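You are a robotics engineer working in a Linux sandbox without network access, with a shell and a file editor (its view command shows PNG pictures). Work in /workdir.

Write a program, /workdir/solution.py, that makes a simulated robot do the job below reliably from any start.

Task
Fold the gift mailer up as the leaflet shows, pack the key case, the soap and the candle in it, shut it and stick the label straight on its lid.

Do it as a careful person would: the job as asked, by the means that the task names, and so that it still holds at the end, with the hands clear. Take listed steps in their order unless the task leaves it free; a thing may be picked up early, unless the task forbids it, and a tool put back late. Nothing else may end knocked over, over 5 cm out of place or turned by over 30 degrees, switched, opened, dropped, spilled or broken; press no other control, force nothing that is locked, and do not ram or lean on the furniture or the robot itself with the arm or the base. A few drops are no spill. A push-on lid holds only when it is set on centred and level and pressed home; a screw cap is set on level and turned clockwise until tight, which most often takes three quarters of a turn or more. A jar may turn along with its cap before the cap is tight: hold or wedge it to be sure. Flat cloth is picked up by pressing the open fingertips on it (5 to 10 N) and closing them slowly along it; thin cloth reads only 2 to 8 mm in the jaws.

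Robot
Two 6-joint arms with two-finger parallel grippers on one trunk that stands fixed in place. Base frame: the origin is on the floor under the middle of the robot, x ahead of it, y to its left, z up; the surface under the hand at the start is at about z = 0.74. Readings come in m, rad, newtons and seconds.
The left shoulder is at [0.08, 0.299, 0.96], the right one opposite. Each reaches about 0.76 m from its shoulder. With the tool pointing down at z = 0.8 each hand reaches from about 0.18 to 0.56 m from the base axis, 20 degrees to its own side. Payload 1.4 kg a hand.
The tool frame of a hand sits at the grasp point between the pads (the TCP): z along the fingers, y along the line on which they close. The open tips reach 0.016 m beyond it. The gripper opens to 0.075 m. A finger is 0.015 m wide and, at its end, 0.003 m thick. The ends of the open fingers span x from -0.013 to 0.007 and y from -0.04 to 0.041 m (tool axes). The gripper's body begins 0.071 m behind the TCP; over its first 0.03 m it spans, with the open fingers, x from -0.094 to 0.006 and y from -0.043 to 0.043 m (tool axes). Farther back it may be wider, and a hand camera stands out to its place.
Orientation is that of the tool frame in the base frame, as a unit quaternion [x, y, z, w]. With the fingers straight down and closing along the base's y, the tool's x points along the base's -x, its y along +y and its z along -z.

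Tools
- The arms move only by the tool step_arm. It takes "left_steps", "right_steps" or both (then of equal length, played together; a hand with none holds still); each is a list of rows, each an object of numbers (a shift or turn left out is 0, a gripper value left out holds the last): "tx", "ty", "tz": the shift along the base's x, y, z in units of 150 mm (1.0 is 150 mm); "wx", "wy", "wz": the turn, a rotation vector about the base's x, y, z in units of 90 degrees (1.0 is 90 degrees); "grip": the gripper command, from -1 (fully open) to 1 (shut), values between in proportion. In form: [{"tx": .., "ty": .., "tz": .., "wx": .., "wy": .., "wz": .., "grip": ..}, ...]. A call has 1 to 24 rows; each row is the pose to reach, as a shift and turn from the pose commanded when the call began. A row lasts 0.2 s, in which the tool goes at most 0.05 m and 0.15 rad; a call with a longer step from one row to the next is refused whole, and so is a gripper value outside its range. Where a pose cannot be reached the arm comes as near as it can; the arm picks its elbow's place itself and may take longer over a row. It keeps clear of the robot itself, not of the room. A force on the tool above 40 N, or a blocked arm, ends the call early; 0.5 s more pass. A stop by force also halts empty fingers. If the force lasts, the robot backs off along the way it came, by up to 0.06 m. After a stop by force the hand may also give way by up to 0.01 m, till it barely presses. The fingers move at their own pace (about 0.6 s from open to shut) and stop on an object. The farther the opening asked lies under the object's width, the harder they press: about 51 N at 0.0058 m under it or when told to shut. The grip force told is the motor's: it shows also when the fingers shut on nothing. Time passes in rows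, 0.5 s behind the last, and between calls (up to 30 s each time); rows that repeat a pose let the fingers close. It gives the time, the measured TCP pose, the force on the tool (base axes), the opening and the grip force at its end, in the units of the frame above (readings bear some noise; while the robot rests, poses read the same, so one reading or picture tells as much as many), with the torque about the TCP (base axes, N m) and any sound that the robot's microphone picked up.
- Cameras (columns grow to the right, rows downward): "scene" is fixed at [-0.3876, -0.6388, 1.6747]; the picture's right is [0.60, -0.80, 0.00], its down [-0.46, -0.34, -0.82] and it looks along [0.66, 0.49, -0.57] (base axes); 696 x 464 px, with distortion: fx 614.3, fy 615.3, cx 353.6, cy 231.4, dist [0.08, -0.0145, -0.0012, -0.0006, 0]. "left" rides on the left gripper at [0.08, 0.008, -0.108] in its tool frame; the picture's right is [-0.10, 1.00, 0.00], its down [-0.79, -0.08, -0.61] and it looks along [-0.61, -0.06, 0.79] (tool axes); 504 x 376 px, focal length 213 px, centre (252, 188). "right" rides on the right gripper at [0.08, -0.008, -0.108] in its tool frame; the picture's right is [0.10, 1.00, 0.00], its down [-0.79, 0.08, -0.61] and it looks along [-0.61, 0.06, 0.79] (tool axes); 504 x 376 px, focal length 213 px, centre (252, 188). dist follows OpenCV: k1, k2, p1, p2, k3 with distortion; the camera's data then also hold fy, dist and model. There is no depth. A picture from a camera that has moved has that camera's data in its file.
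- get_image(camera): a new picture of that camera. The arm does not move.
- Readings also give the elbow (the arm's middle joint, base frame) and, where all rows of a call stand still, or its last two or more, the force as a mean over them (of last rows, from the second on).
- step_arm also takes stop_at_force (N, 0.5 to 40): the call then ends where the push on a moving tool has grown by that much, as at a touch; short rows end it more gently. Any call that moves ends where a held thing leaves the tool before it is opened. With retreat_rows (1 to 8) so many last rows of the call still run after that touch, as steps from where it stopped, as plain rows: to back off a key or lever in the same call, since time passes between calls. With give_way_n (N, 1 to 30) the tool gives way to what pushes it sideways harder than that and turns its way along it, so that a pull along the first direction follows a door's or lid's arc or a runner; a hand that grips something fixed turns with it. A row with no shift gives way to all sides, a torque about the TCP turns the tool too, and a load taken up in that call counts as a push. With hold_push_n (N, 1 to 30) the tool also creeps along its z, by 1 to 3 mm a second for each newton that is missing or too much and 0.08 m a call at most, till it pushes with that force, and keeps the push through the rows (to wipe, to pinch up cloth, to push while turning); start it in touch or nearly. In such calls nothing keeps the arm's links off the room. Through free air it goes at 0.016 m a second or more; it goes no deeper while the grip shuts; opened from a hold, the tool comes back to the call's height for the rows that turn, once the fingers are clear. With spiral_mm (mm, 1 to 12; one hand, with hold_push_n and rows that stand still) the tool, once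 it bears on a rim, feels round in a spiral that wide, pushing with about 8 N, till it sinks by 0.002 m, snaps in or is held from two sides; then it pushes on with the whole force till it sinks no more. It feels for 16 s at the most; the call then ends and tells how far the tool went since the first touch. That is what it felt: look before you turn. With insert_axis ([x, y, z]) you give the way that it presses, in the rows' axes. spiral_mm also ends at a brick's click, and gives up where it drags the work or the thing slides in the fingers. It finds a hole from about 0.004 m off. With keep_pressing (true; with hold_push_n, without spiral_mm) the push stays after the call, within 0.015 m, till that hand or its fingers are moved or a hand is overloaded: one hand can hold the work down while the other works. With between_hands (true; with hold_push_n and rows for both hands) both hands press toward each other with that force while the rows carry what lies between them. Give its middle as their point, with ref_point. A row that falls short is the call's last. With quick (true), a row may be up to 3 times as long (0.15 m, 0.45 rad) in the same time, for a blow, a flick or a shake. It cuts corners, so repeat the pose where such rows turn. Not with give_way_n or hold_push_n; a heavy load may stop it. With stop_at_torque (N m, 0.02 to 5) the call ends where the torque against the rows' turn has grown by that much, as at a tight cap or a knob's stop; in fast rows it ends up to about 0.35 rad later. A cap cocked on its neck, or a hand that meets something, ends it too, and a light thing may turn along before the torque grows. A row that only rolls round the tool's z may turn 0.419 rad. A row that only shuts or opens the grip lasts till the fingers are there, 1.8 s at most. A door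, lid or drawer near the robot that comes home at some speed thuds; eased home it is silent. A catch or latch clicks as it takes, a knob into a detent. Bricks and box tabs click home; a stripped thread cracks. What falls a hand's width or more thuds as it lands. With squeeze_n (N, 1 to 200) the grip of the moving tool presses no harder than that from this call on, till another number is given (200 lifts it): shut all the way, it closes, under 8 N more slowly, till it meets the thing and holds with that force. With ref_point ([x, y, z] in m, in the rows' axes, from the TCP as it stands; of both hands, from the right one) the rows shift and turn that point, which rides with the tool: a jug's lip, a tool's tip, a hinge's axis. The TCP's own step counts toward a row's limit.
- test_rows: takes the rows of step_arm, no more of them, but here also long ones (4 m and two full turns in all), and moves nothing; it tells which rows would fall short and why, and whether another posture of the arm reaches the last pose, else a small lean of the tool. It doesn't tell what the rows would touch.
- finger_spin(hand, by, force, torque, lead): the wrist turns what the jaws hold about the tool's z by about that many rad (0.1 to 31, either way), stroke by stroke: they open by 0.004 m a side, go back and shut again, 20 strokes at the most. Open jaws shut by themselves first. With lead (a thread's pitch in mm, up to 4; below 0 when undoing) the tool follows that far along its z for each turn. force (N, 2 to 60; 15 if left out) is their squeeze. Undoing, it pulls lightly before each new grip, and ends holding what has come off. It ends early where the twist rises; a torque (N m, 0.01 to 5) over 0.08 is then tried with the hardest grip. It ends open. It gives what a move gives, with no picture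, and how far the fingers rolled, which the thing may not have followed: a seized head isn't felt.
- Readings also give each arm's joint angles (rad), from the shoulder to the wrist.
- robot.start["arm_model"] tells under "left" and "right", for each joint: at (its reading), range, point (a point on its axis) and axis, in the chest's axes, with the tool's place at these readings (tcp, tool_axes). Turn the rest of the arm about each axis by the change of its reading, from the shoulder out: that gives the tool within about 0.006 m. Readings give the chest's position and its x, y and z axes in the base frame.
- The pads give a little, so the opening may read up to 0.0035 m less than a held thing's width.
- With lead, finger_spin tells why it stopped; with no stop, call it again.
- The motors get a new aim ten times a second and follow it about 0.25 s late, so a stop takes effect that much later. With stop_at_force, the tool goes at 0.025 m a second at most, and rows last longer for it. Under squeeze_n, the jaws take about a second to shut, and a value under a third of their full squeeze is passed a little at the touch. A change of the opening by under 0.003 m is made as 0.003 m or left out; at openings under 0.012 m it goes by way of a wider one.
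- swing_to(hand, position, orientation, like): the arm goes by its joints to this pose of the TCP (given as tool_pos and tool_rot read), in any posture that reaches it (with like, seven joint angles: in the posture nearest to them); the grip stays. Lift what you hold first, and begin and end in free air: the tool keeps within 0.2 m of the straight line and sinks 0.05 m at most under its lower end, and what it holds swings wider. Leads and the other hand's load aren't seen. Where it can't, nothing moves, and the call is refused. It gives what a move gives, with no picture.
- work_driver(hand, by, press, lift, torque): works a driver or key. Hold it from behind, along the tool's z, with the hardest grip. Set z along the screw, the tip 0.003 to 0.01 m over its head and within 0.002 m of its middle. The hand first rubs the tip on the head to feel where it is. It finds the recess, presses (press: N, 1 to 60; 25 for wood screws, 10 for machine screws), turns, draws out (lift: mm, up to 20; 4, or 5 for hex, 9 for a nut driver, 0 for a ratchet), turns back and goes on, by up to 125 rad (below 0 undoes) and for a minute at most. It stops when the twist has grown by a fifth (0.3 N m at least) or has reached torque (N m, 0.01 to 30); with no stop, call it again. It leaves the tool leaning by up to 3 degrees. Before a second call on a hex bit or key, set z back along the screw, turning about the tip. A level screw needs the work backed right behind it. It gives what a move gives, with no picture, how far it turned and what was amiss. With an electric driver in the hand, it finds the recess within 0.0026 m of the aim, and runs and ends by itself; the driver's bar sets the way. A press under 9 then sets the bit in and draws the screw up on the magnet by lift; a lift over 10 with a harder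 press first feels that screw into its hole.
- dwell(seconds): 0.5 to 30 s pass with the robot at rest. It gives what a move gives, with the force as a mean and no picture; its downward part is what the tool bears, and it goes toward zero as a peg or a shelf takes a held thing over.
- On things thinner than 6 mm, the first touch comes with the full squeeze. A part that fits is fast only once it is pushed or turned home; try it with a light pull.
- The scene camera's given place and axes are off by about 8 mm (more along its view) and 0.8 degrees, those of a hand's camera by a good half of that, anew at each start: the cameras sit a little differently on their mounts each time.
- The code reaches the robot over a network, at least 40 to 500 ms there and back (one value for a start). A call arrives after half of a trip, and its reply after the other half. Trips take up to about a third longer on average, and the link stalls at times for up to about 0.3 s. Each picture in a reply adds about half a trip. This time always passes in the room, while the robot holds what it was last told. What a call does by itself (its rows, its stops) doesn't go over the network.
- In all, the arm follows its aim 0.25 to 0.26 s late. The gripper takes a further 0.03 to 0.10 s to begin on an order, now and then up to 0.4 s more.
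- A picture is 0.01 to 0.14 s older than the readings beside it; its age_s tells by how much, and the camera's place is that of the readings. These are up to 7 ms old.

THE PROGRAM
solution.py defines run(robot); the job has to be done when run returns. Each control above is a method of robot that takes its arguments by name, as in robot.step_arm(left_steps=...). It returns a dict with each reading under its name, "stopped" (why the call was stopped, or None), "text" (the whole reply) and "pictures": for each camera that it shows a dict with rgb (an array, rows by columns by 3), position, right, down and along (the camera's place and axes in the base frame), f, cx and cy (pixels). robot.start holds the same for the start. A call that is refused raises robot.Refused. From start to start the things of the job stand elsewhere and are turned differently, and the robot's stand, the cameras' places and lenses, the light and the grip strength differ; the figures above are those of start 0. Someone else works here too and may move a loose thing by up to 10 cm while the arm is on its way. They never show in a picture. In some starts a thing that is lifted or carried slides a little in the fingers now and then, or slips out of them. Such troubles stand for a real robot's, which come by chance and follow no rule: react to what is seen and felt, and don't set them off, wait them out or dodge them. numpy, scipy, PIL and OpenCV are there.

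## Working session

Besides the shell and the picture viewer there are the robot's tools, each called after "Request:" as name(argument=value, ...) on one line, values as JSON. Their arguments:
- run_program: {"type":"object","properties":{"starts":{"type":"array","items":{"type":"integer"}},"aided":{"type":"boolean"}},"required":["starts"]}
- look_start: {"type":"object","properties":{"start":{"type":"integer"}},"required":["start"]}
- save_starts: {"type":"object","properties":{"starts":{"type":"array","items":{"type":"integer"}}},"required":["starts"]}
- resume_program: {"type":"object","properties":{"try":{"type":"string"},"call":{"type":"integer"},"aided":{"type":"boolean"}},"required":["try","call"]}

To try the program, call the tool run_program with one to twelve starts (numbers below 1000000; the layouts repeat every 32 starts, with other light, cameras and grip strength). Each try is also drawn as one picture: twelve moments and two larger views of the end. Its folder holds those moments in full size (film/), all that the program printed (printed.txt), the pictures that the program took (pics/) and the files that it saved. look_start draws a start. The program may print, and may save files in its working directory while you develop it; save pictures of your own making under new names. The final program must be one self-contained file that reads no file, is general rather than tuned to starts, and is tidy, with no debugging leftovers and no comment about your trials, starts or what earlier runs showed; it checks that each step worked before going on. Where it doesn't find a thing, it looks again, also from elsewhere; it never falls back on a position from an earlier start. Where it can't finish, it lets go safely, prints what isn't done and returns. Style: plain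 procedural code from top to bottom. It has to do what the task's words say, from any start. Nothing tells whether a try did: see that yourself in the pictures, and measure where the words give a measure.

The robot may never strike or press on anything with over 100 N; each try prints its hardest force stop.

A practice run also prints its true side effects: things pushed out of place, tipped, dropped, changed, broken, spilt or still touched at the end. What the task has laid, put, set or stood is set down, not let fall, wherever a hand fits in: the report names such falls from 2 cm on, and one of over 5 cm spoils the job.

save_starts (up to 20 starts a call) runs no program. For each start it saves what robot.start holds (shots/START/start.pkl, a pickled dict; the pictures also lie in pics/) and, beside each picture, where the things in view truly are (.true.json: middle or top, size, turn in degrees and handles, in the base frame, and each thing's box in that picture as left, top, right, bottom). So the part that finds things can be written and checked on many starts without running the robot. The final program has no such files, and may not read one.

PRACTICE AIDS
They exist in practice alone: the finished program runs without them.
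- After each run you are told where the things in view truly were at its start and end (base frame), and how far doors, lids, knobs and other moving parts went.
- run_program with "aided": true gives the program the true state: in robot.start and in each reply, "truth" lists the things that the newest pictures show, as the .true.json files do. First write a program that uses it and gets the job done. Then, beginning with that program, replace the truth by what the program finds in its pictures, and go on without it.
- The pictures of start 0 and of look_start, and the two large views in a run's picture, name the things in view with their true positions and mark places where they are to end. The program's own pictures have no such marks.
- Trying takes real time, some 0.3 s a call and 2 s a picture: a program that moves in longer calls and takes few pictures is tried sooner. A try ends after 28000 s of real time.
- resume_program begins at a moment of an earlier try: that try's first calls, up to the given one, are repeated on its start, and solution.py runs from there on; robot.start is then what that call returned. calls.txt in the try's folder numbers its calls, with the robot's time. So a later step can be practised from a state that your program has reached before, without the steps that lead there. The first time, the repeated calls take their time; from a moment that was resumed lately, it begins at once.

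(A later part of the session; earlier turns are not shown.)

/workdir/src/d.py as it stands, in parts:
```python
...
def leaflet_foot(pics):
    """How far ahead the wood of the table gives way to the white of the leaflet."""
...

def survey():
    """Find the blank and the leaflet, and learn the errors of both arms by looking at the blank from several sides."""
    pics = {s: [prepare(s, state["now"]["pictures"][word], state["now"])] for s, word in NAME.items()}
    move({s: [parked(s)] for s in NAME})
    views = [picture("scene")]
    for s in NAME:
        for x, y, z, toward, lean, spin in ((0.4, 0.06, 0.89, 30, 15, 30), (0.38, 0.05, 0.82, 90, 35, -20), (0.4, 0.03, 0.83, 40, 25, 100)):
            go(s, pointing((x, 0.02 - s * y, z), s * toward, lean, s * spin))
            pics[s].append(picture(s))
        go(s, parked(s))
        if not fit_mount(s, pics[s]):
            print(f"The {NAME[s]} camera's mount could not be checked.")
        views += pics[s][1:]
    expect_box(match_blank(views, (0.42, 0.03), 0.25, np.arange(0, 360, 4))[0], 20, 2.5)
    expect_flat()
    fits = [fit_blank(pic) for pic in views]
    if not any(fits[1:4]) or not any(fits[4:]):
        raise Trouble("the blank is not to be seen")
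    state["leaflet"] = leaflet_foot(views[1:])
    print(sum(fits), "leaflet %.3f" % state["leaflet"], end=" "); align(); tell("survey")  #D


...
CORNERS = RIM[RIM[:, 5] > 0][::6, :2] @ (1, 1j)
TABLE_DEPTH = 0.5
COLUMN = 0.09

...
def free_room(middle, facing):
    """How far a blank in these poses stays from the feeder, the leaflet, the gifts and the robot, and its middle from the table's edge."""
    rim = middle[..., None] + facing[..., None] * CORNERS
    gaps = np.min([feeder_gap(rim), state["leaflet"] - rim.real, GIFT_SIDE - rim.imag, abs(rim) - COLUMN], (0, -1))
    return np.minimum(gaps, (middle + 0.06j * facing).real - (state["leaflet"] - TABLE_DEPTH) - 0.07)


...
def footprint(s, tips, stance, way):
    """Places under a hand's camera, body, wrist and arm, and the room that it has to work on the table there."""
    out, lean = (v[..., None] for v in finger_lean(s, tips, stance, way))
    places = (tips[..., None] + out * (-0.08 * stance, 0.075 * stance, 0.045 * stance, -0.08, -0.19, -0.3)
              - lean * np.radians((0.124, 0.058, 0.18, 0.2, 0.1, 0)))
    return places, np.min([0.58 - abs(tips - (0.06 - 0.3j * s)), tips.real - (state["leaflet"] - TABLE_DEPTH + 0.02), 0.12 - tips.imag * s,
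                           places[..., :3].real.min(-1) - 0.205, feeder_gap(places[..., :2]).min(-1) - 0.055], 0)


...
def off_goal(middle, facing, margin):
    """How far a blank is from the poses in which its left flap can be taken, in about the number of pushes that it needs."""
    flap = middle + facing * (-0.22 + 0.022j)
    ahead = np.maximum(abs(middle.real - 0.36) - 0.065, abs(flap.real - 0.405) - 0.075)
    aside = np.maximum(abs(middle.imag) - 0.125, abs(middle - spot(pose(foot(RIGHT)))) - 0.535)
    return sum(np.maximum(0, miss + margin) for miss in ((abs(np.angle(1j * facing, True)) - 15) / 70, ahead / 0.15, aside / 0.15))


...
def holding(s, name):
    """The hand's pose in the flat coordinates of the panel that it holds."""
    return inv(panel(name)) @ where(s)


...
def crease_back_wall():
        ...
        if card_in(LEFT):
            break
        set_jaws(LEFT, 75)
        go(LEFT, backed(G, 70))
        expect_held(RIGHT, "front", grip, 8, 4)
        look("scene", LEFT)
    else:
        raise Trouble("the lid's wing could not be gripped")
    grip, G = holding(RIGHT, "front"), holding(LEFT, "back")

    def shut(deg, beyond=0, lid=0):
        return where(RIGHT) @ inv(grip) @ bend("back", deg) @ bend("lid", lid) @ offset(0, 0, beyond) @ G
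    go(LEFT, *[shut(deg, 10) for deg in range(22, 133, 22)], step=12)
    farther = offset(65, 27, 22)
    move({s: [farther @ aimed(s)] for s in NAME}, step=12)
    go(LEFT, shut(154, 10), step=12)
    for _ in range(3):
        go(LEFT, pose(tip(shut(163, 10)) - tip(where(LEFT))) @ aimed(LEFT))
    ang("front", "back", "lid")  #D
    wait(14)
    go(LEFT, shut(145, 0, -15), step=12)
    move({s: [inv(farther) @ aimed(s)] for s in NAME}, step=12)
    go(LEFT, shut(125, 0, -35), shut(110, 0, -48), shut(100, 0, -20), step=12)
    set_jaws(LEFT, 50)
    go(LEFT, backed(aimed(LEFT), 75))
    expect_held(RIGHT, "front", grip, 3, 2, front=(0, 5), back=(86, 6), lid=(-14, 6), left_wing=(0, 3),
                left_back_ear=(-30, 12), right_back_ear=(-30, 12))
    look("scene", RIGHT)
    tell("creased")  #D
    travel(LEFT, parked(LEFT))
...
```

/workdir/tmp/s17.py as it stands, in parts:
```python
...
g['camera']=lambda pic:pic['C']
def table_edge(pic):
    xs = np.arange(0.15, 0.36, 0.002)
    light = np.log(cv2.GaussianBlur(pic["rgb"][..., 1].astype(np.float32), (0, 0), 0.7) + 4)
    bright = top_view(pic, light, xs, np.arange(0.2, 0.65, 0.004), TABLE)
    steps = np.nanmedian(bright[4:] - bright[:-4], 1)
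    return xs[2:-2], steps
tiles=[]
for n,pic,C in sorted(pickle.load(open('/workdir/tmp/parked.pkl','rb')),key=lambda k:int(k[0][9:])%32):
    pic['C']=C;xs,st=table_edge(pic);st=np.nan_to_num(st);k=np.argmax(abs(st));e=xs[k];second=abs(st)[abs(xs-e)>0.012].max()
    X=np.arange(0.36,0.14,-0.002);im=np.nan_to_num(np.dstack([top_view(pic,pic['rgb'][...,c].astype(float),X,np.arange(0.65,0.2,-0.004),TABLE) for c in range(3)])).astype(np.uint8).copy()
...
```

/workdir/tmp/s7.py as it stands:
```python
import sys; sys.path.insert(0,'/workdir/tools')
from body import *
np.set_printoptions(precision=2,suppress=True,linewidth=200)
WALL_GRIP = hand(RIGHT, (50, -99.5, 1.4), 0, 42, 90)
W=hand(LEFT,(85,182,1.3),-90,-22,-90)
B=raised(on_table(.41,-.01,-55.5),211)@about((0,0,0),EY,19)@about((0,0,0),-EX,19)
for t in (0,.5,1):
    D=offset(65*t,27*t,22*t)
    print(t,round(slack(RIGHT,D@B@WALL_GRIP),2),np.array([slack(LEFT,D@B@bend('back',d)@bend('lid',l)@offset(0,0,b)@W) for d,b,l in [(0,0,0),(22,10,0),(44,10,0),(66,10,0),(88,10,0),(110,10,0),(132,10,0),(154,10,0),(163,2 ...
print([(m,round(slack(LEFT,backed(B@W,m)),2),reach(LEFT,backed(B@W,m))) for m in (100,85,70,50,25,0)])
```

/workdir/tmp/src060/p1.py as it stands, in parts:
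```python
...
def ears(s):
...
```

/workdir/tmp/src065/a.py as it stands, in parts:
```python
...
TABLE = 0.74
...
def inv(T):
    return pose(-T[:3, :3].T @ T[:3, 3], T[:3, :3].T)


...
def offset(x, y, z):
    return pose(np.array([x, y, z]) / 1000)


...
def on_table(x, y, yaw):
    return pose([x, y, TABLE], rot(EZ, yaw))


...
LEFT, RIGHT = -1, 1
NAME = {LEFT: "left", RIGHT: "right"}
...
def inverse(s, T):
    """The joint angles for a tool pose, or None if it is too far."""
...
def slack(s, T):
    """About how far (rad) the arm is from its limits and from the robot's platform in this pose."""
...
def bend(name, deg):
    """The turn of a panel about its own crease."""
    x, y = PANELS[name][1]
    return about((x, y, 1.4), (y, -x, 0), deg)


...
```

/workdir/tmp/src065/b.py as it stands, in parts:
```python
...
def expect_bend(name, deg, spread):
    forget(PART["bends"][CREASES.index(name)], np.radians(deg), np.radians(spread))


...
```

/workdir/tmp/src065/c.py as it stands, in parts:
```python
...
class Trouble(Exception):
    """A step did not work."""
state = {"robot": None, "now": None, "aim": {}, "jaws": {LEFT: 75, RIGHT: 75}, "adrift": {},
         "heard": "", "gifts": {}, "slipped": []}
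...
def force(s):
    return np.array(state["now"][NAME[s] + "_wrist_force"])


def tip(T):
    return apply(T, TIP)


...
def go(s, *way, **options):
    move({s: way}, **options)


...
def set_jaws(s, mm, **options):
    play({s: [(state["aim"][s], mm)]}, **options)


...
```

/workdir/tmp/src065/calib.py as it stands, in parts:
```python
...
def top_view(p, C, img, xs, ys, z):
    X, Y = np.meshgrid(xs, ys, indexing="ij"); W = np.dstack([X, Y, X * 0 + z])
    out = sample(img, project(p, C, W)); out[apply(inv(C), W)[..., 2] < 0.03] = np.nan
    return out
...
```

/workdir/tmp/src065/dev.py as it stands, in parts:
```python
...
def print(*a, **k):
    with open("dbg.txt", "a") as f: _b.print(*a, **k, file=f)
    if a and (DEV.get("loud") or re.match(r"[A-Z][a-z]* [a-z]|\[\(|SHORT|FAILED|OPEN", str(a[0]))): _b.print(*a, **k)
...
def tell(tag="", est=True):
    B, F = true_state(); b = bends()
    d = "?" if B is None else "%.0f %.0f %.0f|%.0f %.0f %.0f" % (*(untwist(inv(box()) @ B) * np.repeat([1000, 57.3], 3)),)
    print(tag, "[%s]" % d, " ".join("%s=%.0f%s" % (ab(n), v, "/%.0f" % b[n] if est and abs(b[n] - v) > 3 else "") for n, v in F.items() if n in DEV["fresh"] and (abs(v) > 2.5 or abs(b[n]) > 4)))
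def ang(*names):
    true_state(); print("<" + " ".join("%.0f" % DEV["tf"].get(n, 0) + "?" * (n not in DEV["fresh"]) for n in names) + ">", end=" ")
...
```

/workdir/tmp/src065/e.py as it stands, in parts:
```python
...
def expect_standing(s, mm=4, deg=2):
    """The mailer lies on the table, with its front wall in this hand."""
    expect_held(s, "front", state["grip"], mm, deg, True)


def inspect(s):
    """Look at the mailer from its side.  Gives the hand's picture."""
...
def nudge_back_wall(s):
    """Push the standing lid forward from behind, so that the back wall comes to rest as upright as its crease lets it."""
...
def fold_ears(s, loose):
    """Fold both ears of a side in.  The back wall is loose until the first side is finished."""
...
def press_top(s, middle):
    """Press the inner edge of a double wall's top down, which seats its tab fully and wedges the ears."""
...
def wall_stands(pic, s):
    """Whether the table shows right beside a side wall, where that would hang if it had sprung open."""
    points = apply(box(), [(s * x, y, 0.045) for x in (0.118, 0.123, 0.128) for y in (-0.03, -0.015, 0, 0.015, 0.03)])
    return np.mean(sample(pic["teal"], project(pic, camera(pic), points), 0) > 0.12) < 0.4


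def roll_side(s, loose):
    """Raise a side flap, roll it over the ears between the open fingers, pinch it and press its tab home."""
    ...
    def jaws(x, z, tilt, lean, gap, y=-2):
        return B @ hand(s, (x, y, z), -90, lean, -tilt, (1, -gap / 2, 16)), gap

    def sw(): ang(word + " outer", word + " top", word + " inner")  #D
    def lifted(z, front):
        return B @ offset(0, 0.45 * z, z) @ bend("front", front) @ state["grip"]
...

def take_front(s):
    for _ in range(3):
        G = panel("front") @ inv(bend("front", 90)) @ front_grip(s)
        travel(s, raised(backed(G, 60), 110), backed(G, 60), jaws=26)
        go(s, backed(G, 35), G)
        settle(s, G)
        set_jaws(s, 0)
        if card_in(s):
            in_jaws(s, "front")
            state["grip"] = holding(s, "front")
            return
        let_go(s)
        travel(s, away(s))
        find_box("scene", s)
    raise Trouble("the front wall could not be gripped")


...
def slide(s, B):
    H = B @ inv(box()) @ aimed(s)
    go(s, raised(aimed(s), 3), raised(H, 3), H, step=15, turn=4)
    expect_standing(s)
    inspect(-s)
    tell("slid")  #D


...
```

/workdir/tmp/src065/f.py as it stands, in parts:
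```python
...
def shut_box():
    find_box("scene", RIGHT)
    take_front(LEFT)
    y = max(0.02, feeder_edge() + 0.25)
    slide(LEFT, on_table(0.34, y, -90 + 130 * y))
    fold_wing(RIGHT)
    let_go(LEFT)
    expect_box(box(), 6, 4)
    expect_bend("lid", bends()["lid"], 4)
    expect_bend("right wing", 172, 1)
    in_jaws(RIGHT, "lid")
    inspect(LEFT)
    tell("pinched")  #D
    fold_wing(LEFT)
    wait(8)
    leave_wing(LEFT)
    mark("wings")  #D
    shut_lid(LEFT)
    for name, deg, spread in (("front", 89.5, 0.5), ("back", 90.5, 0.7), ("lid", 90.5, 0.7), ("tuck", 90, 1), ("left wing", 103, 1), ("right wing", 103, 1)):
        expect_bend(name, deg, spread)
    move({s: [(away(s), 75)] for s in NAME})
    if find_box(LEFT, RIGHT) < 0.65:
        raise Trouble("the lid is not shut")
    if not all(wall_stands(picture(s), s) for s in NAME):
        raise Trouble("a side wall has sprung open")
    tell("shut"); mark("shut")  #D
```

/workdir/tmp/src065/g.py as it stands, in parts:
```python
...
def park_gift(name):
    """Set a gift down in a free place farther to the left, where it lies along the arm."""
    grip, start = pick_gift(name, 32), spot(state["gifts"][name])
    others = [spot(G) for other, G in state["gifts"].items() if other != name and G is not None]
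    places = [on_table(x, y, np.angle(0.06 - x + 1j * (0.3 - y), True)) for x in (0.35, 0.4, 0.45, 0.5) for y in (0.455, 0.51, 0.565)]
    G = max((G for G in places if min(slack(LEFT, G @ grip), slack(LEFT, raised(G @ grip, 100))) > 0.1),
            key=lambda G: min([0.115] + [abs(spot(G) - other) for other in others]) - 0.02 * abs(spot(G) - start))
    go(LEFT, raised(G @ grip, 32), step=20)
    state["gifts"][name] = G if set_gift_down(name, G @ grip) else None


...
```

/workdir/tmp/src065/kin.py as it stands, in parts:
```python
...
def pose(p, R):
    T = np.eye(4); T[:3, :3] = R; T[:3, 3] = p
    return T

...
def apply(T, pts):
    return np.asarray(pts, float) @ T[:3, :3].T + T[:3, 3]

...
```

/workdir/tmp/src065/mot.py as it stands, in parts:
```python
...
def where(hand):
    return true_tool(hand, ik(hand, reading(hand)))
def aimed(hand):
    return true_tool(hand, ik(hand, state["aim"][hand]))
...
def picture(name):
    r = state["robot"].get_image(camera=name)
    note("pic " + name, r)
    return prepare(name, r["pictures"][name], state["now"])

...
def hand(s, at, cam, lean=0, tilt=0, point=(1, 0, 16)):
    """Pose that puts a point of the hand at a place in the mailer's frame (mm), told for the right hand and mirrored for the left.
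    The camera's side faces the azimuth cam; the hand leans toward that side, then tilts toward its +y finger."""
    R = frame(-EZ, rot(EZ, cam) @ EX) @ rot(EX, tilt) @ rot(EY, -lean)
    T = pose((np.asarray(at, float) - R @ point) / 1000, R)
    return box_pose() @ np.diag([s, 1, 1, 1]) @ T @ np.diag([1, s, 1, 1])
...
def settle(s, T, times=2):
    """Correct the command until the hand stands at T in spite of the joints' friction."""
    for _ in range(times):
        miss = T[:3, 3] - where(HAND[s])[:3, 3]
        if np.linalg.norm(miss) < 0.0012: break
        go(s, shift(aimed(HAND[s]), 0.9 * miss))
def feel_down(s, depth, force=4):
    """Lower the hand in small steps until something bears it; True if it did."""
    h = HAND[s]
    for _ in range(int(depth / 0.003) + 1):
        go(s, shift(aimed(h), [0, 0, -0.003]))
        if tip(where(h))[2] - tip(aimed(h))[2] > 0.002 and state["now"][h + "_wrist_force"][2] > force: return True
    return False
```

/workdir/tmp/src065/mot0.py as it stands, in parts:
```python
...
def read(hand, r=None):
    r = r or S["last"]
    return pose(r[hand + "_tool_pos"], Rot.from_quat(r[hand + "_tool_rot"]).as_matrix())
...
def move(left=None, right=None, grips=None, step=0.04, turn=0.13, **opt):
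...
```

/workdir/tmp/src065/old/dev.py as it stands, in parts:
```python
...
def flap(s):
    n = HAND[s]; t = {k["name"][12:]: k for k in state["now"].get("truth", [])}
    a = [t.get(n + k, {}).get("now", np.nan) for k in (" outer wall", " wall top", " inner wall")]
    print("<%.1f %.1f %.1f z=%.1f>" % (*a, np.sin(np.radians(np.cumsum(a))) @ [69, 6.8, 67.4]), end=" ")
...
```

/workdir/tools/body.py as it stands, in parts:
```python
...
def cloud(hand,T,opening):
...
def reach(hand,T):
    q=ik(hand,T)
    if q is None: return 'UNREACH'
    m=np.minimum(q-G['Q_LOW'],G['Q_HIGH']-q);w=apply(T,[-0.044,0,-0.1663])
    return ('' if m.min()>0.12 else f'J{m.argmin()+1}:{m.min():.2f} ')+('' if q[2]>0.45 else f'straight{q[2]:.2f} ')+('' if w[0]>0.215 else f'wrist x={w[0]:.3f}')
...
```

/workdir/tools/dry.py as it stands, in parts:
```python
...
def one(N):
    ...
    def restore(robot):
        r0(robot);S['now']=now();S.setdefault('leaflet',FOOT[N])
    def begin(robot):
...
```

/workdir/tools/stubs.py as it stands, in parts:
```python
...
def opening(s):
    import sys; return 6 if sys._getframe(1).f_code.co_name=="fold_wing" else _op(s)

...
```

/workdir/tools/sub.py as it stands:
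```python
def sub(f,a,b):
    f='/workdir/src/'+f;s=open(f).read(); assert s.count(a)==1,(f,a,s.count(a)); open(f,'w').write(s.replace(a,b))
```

View /workdir/tmp/m.png

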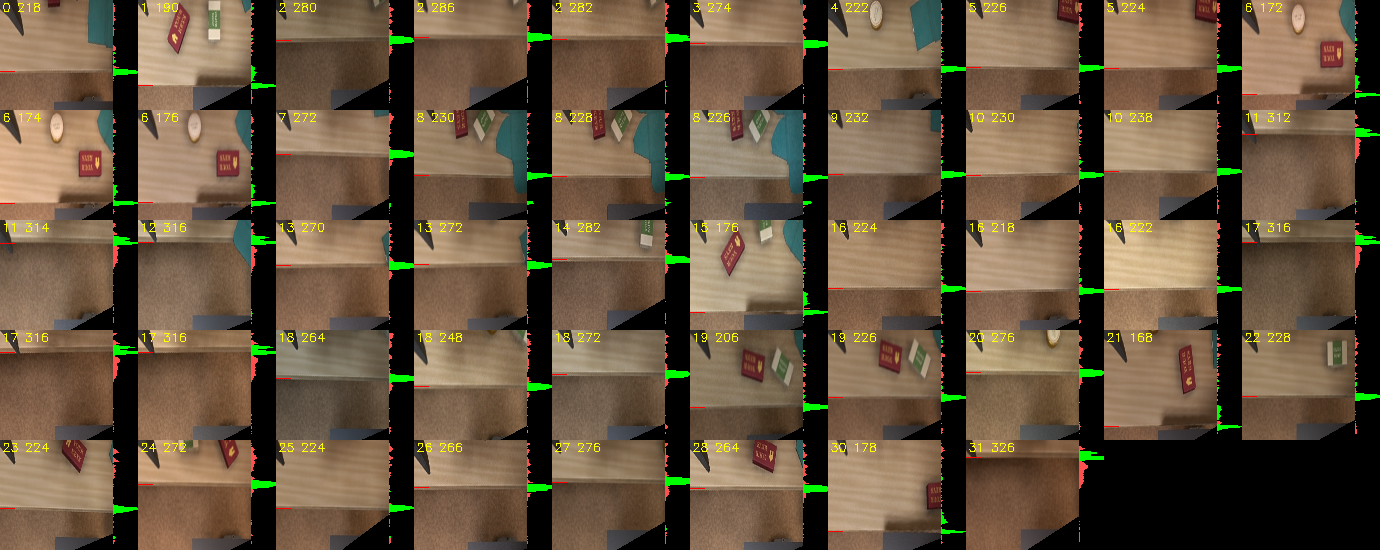

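```bash
cd /workdir && grep -h "MARK laid" runs/065_start114/dbg.txt runs/065_start101/dbg.txt; n=$(grep -h "MARK laid" runs/065_start114/dbg.txt | awk '{print $3}'); python3 tools/tb.py 065_start114 laid $((n+17)) $((n+32)) fr ba lo; cat >> tmp/s7.py <<'E'
D=offset(65,27,22)
for d in (163,169):
  T=D@B@bend('back',d)@offset(0,0,10)@W
  for k in (1,.5,0): print(d,k,round(slack(LEFT,pose(B[:3,:3]@[0,-.06*k,-.04*k])@T),2),round(slack(RIGHT,pose(B[:3,:3]@[0,.06*(1-k),.04*(1-k)])@D@B@WALL_GRIP),2))
E
python3 tmp/s7.py | tail -6
```

```text
MARK laid 144
MARK laid 134
161 st 0.446 -0.018 91|-93 -16 1  fr=34 ba=91? lo=0 L[-266.   -9.   -6.]0 R[ 56. -91.  31.]2
162 st 0.443 -0.032 79|-94 -17 3  fr=34 ba=91? lo=3 L[-224.   -8.    8.]0 R[ 54. -91.  31.]2
163 st 0.413 -0.020 2|-94 -0 1  fr=85 ba=80 lo=28 L[-188.  -18.   72.]0 R[ 55. -55.  51.]2
164 st 0.409 -0.017 1|-94 -0 1  fr=85 ba=80 lo=29 L[-186.  -13.   72.]0 R[ 54. -55.  52.]2
165 st 0.407 -0.017 1|-94 -0 1  fr=84 ba=80 lo=29 L[-186.  -11.   71.]0 R[ 55. -56.  52.]2
166 st 0.406 -0.017 1|-94 0 0  fr=85 ba=80 lo=29 L[-186.  -11.   72.]0 R[ 55. -55.  51.]2
167 st 0.406 -0.016 0|-94 0 -0  fr=85 ba=80 lo=28 L[-186.  -10.   71.]0 R[ 55. -55.  51.]2
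168 st 0.406 -0.016 0|-94 0 -0  fr=85 ba=80? lo=67 L[-144.  -10.   77.]54 R[ 55. -55.  51.]2
169 st 0.406 -0.016 0|-94 0 0  fr=85 ba=80 lo=92 L[-74.  -4.  73.]60 R[ 55. -55.  51.]2
170 st 0.406 -0.016 0|-94 0 0  fr=85 ba=81 lo=91 L[-58.  -4.  55.]61 R[ 55. -55.  51.]2
171 st 0.407 -0.016 0|-94 0 0  fr=85 ba=81 lo=90 L[-73.  14.  28.]33 R[ 55. -55.  51.]2
172 st 0.407 -0.016 0|-94 0 0  fr=85 ba=81 lo=90 L[-84.  15.  28.]12 R[ 55. -54.  51.]2
173 st 0.407 -0.015 0|-94 -0 0  fr=85 ba=81 lo=90 L[-84.  15.  28.]13 R[ 55. -55.  51.]2
174 st 0.408 -0.016 0|-94 0 0  fr=85 ba=81 lo=90 L[-86.  15.  27.]9 R[ 55. -55.  51.]2
175 st 0.408 -0.016 0|-94 0 0  fr=85 ba=81 lo=90 L[-86.  15.  26.]9 R[ 55. -54.  51.]2
176 st 0.410 -0.016 0|-94 0 0  fr=84 ba=81 lo=90 L[-86.  15.  26.]9 R[ 55. -55.  51.]2
163 1 -0.17 0.29
163 0.5 0.08 0.33
163 0 0.32 0.36
169 1 -0.28 0.29
169 0.5 -0.04 0.33
169 0 0.2 0.36
```

```bash
cd /workdir && cat > tmp/s18.py <<'E'
import sys; sys.path.insert(0,'/workdir/tools')
from body import *
np.set_printoptions(precision=2,suppress=True,linewidth=200)
WALL_GRIP = hand(RIGHT, (50, -99.5, 1.4), 0, 42, 90)
for y0 in (-0.02,0.07):
  B=on_table(0.387,y0,-92+70*y0)
  for y,z,f in ((0,4,93),(11,25,65),(50,110,50),(20,4,65),(30,4,65),(45,8,45),(55,8,36),(65,8,36),(55,20,34),(50,110,34),(55,110,34)):
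    T=B@offset(0,y,z)@bend('front',f)@WALL_GRIP;C=np.vstack(list(cloud(RIGHT,T,0).values()))
    print(y0,(y,z,f),round(slack(RIGHT,T),2),reach(RIGHT,T),'low %.0f'%(1000*(C[:,2].min()-.74)),inverse(RIGHT,T))
E
python3 tmp/s18.py
```

```text
-0.02 (0, 4, 93) 0.79  low 50 [ 0.48  0.35  2.27  0.13  0.93 -0.88]
-0.02 (11, 25, 65) 0.35  low 66 [ 0.67  0.11  2.69 -0.45  1.28 -0.89]
-0.02 (50, 110, 50) 0.28  low 144 [ 0.69 -0.14  2.66 -0.33  1.41 -1.01]
-0.02 (20, 4, 65) 0.37  low 45 [ 0.65  0.24  2.68 -0.56  1.26 -0.91]
-0.02 (30, 4, 65) 0.41  low 45 [ 0.62  0.25  2.65 -0.54  1.24 -0.92]
-0.02 (45, 8, 45) 0.13  low 39 [ 0.75  0.5   2.84 -1.21  1.49 -1.03]
-0.02 (55, 8, 36) -0.03 J4:-0.03 wrist x=0.210 low 33 [ 0.79  0.75  2.85 -1.57  1.58 -1.11]
-0.02 (65, 8, 36) 0.0 J4:0.00  low 33 [ 0.76  0.74  2.82 -1.53  1.55 -1.13]
-0.02 (55, 20, 34) -0.05 J4:-0.05 wrist x=0.206 low 41 [ 0.81  0.72  2.87 -1.58  1.61 -1.13]
-0.02 (50, 110, 34) -0.04 wrist x=0.201 low 131 [ 0.83  0.    2.89 -0.89  1.62 -1.12]
-0.02 (55, 110, 34) 0.0 wrist x=0.206 low 131 [ 0.81  0.02  2.87 -0.89  1.61 -1.13]
0.07 (0, 4, 93) 0.93  low 50 [ 0.66  0.51  2.01  0.18  0.96 -0.8 ]
0.07 (11, 25, 65) 0.47  low 66 [ 0.84  0.3   2.43 -0.39  1.32 -0.85]
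0.07 (50, 110, 50) 0.4  low 144 [ 0.85  0.1   2.42 -0.34  1.45 -0.98]
0.07 (20, 4, 65) 0.54  low 45 [ 0.82  0.4   2.42 -0.47  1.3  -0.86]
0.07 (30, 4, 65) 0.62  low 45 [ 0.79  0.41  2.39 -0.45  1.29 -0.88]
0.07 (45, 8, 45) 0.25  low 39 [ 0.9   0.56  2.57 -1.01  1.53 -1.01]
0.07 (55, 8, 36) 0.16  low 33 [ 0.93  0.72  2.6  -1.29  1.61 -1.1 ]
0.07 (65, 8, 36) 0.24  low 33 [ 0.91  0.72  2.57 -1.27  1.59 -1.11]
0.07 (55, 20, 34) 0.13  low 41 [ 0.95  0.69  2.61 -1.31  1.63 -1.12]
0.07 (50, 110, 34) 0.09  low 131 [ 0.96  0.21  2.63 -0.84  1.65 -1.11]
0.07 (55, 110, 34) 0.13  low 131 [ 0.95  0.22  2.62 -0.84  1.63 -1.12]
```

```bash
cd /workdir && cat > tmp/ed.py <<'E'
import sys; sys.path.insert(0,'tools')
from sub import sub
sub('d.py','''def survey():
    """Find the blank and the leaflet, and learn''','''def table_edge(pic):
    """How far ahead the table begins: its top is lighter than the floor under it."""
    xs, light = np.arange(0.15, 0.36, 0.002), np.log(cv2.GaussianBlur(pic["rgb"][..., 1].astype(np.float32), (0, 0), 0.7) + 4)
    seen = top_view(pic, light, xs, np.arange(0.2, 0.65, 0.004), TABLE)
    return xs[np.argmax(abs(np.ma.median(np.ma.masked_invalid(seen[4:] - seen[:-4]), 1)))] + 0.012


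def survey():
    """Find the blank, the leaflet and the table's edge, and learn''')
sub('d.py','''    state["leaflet"] = leaflet_foot(views[1:])
    print(sum(fits), "leaflet %.3f" % state["leaflet"], end=" ")''','''    state["leaflet"], state["edge"] = leaflet_foot(views[1:]), table_edge(picture(LEFT))
    print(sum(fits), "leaflet %.3f edge %.3f" % (state["leaflet"], state["edge"]), end=" ")''')
sub('d.py','TABLE_DEPTH = 0.5\n','')
sub('d.py','(state["leaflet"] - TABLE_DEPTH) - 0.07)','state["edge"] - 0.045)')
sub('d.py','tips.real - (state["leaflet"] - TABLE_DEPTH + 0.02)','tips.real - state["edge"] - 0.005')
sub('d.py','''    ahead = np.maximum(abs(middle.real - 0.36) - 0.065, abs(flap.real - 0.405) - 0.075)
''','''    ahead = np.max([abs(middle.real - 0.36) - 0.065, abs(flap.real - 0.405) - 0.075, state["edge"] + 0.025 - flap.real], 0)
''')
sub('d.py','holding(LEFT, "back")','holding(LEFT, "left wing")')
sub('d.py','''    go(LEFT, shut(154, 10), step=12)
    for _ in range(3):
        go(LEFT, pose(tip(shut(163, 10)) - tip(where(LEFT))) @ aimed(LEFT))
''','''    ajar = {LEFT: [shut(145, 0, -15)], RIGHT: [aimed(RIGHT)]}
    go(LEFT, shut(150, 10), shut(168, 10), step=12)
    for _ in range(3):
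        go(RIGHT, pose(tip(where(LEFT)) - tip(shut(168, 10))) @ aimed(RIGHT))
''')
sub('d.py','''    go(LEFT, shut(145, 0, -15), step=12)
''','''    move(ajar, step=12)
''')
s=open('src/e.py').read();a=s.index('    def sw():');b=s.index('def take_front')
s=s[:a]+'''    def lifted(y, z, front):
        return B @ offset(0, y, z) @ bend("front", front if loose else max(min(front, 89), 86)) @ state["grip"]
    # The mailer is lifted level, lest its lid drag a loose back wall over backward.
    move({s: [jaws(275, 170, 30, 15, 0), jaws(275, 150, 35, 15, 0, 20), jaws(265, 85, 45, 15, 0, 45)],
          -s: [lifted(30, 4, 65), lifted(50, 12, 43), lifted(60, 110, 40)]})
    go(s, jaws(203, 82, 48, 15, 0, 45), step=20)
    move({s: [jaws(200, 40, 50, 22, 0, 40), jaws(192, 56, 50, 26, 0, 22), jaws(184, 72, 50, 30, 0)],
          -s: [lifted(50, 12, 43), lifted(30, 4, 65), lifted(0, 4, 93)]}, step=10, turn=3)
    settle(-s, lifted(0, 4, 93))
    feel_down(-s, 9)
    go(s, jaws(150, 92, 50, 30, 0), jaws(160, 55, 50, 32, 55), step=12)
    go(s, jaws(140, 42, 50, 35, 60), jaws(115, 44, 50, 35, 60), jaws(91, 50, 50, 35, 60), step=8)
    ang(word + " outer", word + " top", word + " inner", "front", "back")  #D
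    go(s, jaws(91, 48, 35, 40, 60), jaws(91, 48, 5, 40, 60), step=10, turn=4)
    state["heard"] = ""
    go(s, jaws(90, 42, 0, 42, 45, 5), jaws(90, 32, 0, 40, 40, 15), jaws(90, 22, 0, 36, 32, 22), step=5)
    go(s, *[jaws(90, 17, 0, 35, gap, 22) for gap in (28, 24, 20, 16, 13)], step=2)
    for squeeze in (7, 7.9, 7.9, 12):
        # Only a light pinch lets the fingers drag the inner wall down past the ears.
        go(s, jaws(85, 17, 0, 35, 0, 22), squeeze_n=squeeze)
        print("P%.1f/%.0f" % (opening(s), state["now"][word + "_grip_force"]), end="")  #D
        middle = abs(1000 * apply(inv(B), tip(where(s)))[0])
        for z in range(13, -12, -3):
            if "click" in state["heard"] or force(s)[2] > 18 or opening(s) > 10.5:
                break
            go(s, jaws(85, z, 0, 35, 0, 22), step=2)
        ang(word + " top", "front", "back"); print("%.0fN" % force(s)[2], end=" ")  #D
        if "click" in state["heard"]:
            break
        if opening(s) > 10.5:
            set_jaws(s, 0, squeeze_n=25)
        go(s, jaws(92, 17, 0, 35, 14, 22), squeeze_n=200)
    go(s, jaws(101, 18, -6, 35, 28, 22), squeeze_n=200)
    feel_down(s, 24, 15)
    ang(word + " top"); print("%.0fN" % force(s)[2], end=" ")  #D
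    go(s, jaws(99, 22, 0, 35, 28, 22), jaws(99, 90, 0, 45, 28, 0))
    if "click" not in state["heard"]:
        press_top(s, middle)
        ang(word + " top")  #D


def fold_side(s, loose):
    fold_ears(s, loose)
    for _ in range(4):
        roll_side(s, loose)
        for part, deg, spread in (("outer", 89.7, 0.4), ("top", 90, 1), ("inner", 90, 1), ("front ear", 90, 1), ("back ear", 90, 1)):
            expect_bend(f"{NAME[s]} {part}", deg, spread)
        expect_standing(-s)
        if wall_stands(inspect(s), s) and "click" in state["heard"]:
            tell("rolled")  #D
            return
        tell("OPEN")  #D
        for part, deg, spread in (("outer", 45, 15), ("top", 40, 15), ("inner", 60, 15)):
            expect_bend(f"{NAME[s]} {part}", deg, spread)
        expect_standing(-s)
        inspect(s)
        if loose:
            nudge_back_wall(s)
    raise Trouble(f"the {NAME[s]} wall springs open")


'''+s[b:]
open('src/e.py','w').write(s)
sub('f.py','slide(LEFT, on_table(0.34, y, -90 + 130 * y))','slide(LEFT, on_table(max(0.34, state["edge"] + 0.04), y, -90 + 130 * y))')
sub('g.py','''for x in (0.35, 0.4, 0.45, 0.5) for y in (0.455, 0.51, 0.565)]''','''
              for x in max(0.35, state["edge"] + 0.04) + np.arange(0, 0.16, 0.05) for y in (0.455, 0.51, 0.565)]''')
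sub('g.py','''1j * (0.3 - y), True)) \n''','''1j * (0.3 - y), True))\n''')
E
python3 tmp/ed.py; sed -i "s/S\['leaflet'\]=FOOT\[N\];S\['table edge'\]=.*/S['leaflet']=FOOT[N];S['edge']=EDGE[N]/; s/S.setdefault('leaflet',FOOT\[N\])/S.setdefault('leaflet',FOOT[N]);S.setdefault('edge',EDGE[N])/; s/^REP=/EDGE=[.008+e for e in (.225,.185,.28,.275,.225,.225,.175,.275,.228,.23,.23,.315,.316,.272,.28,.176,.222,.316,.27,.225,.276,.17,.228,.224,.272,.224,.27,.276,.27,.27,.178,.326)]\nREP=/" tools/dry.py; cat tools/stubs.py | cut -c1-200; tools/b.sh; timeout 560 python3 tools/dry.py 31 12 17 11 6 0 3 7 2>&1 | cut -c1-190 | tail -30
```

```text
DEV["tf"]["tuck"]=120
def turn_blank():
    if off_goal(spot(box()), heading(box()), 0): expect_box(on_table(0.36,0.04,-90),1,1)
_fw=fold_wing
def fold_wing(s):
    expect_bend("lid",0,1);expect_bend("back",88,1);expect_box(on_table(*box()[:2,3],yaw_of(box())),1,1);_fw(s)
_op=opening
def opening(s):
    import sys; return 6 if sys._getframe(1).f_code.co_name=="fold_wing" else _op(s)

ear_stands=lambda *a:True

class Trouble2(Exception): pass
def _run(robot):
    begin(robot)
    for f in (make_room, fold_box, pack_gifts, shut_box, stick_label): f()
wall_stands=lambda *a:True
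built
1021 card feeder 7.68  [6, 7] 2 | if not find_blank("scene", -s, s):
1024 card feeder 7.68  [6, 7] 2 | look(s)
1046 -1 slack 0.02  [0] 1 | go(LEFT, between(box(), flat, 0.6) @ inv(box()) @ aimed(LEFT), B @ fla
1051 1 slack 0.02 wrist x=0.207 [0] 1 | travel(RIGHT, *[backed(B @ WALL_GRIP @ offset(0, 15, 0), mm) for mm in
1267 1 feeder 16.09  [17, 12] 2 | move({s: [jaws(200, 40, 50, 22, 0, 40), jaws(192, 56, 50, 26, 0, 22), 
1294 hands 21.00 rail/j5 [6, 7, 31] 3 | feel_down(s, 24, 15)
1396 1 feeder 13.33  [7] 1 | go(s, *map(push, (0, 20, 40, 60, 80, 105, 130)), step=8)
1412 1 slack 0.05 J6:0.05  [6, 7] 2 | go(s, wing_jaws(s, L, 48, 20, 45), wing_jaws(s, L, 90, 5, 60), wing_ja
1831 hands 24.00 rail/rail [6] 1 | go(LEFT, dab(0, y, 8), dab(0, y, 3), step=10)
1832 hands 22.00 rail/rail [6] 1 | feel_down(LEFT, 12)
1833 hands 15.00 rail/f- [6, 0, 3, 7, 11, 12] 8 | go(RIGHT, at(3, 0, 0, 12), at(3, 0, 45, 12), step=2)
1835 hands 12.00 rail/f- [6, 11, 12, 17] 4 | travel(RIGHT, away(RIGHT))
dry done
```

```bash
cd /workdir && ls && ls runs | tail -15 && wc -l src/*.py && cat tools/b.sh
```

```text
__pycache__
dbg.txt
pics
runs
shots
solution.py
src
start0
tmp
tools
064_start85
064_start87
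064_start88
065_start101
065_start102
065_start107
065_start109
065_start113
065_start114
065_start115
065_start122
065_start123
065_start124
065_start126
065_start127
   223 src/a.py
   301 src/b.py
    27 src/box.py
   215 src/c.py
   172 src/calib.py
   410 src/d.py
    81 src/dev.py
   221 src/e.py
   114 src/f.py
   205 src/g.py
   177 src/h.py
    40 src/i.py
    68 src/kin.py
   122 src/mot.py
   102 src/mot0.py
     4 src/p.py
    17 src/p1.py
    20 src/p2.py
    15 src/p3.py
     1 src/saved.py
    86 src/vis0.py
  2621 total
#!/bin/bash
# build solution.py for development: parts + dev + saved + probe
cd /workdir/src; cat a.py b.py c.py d.py $(ls e.py f.py g.py h.py i.py 2>/dev/null) dev.py saved.py ${1:-p.py} > ../solution.py; cd ..; python3 -m py_compile solution.py && echo built
```

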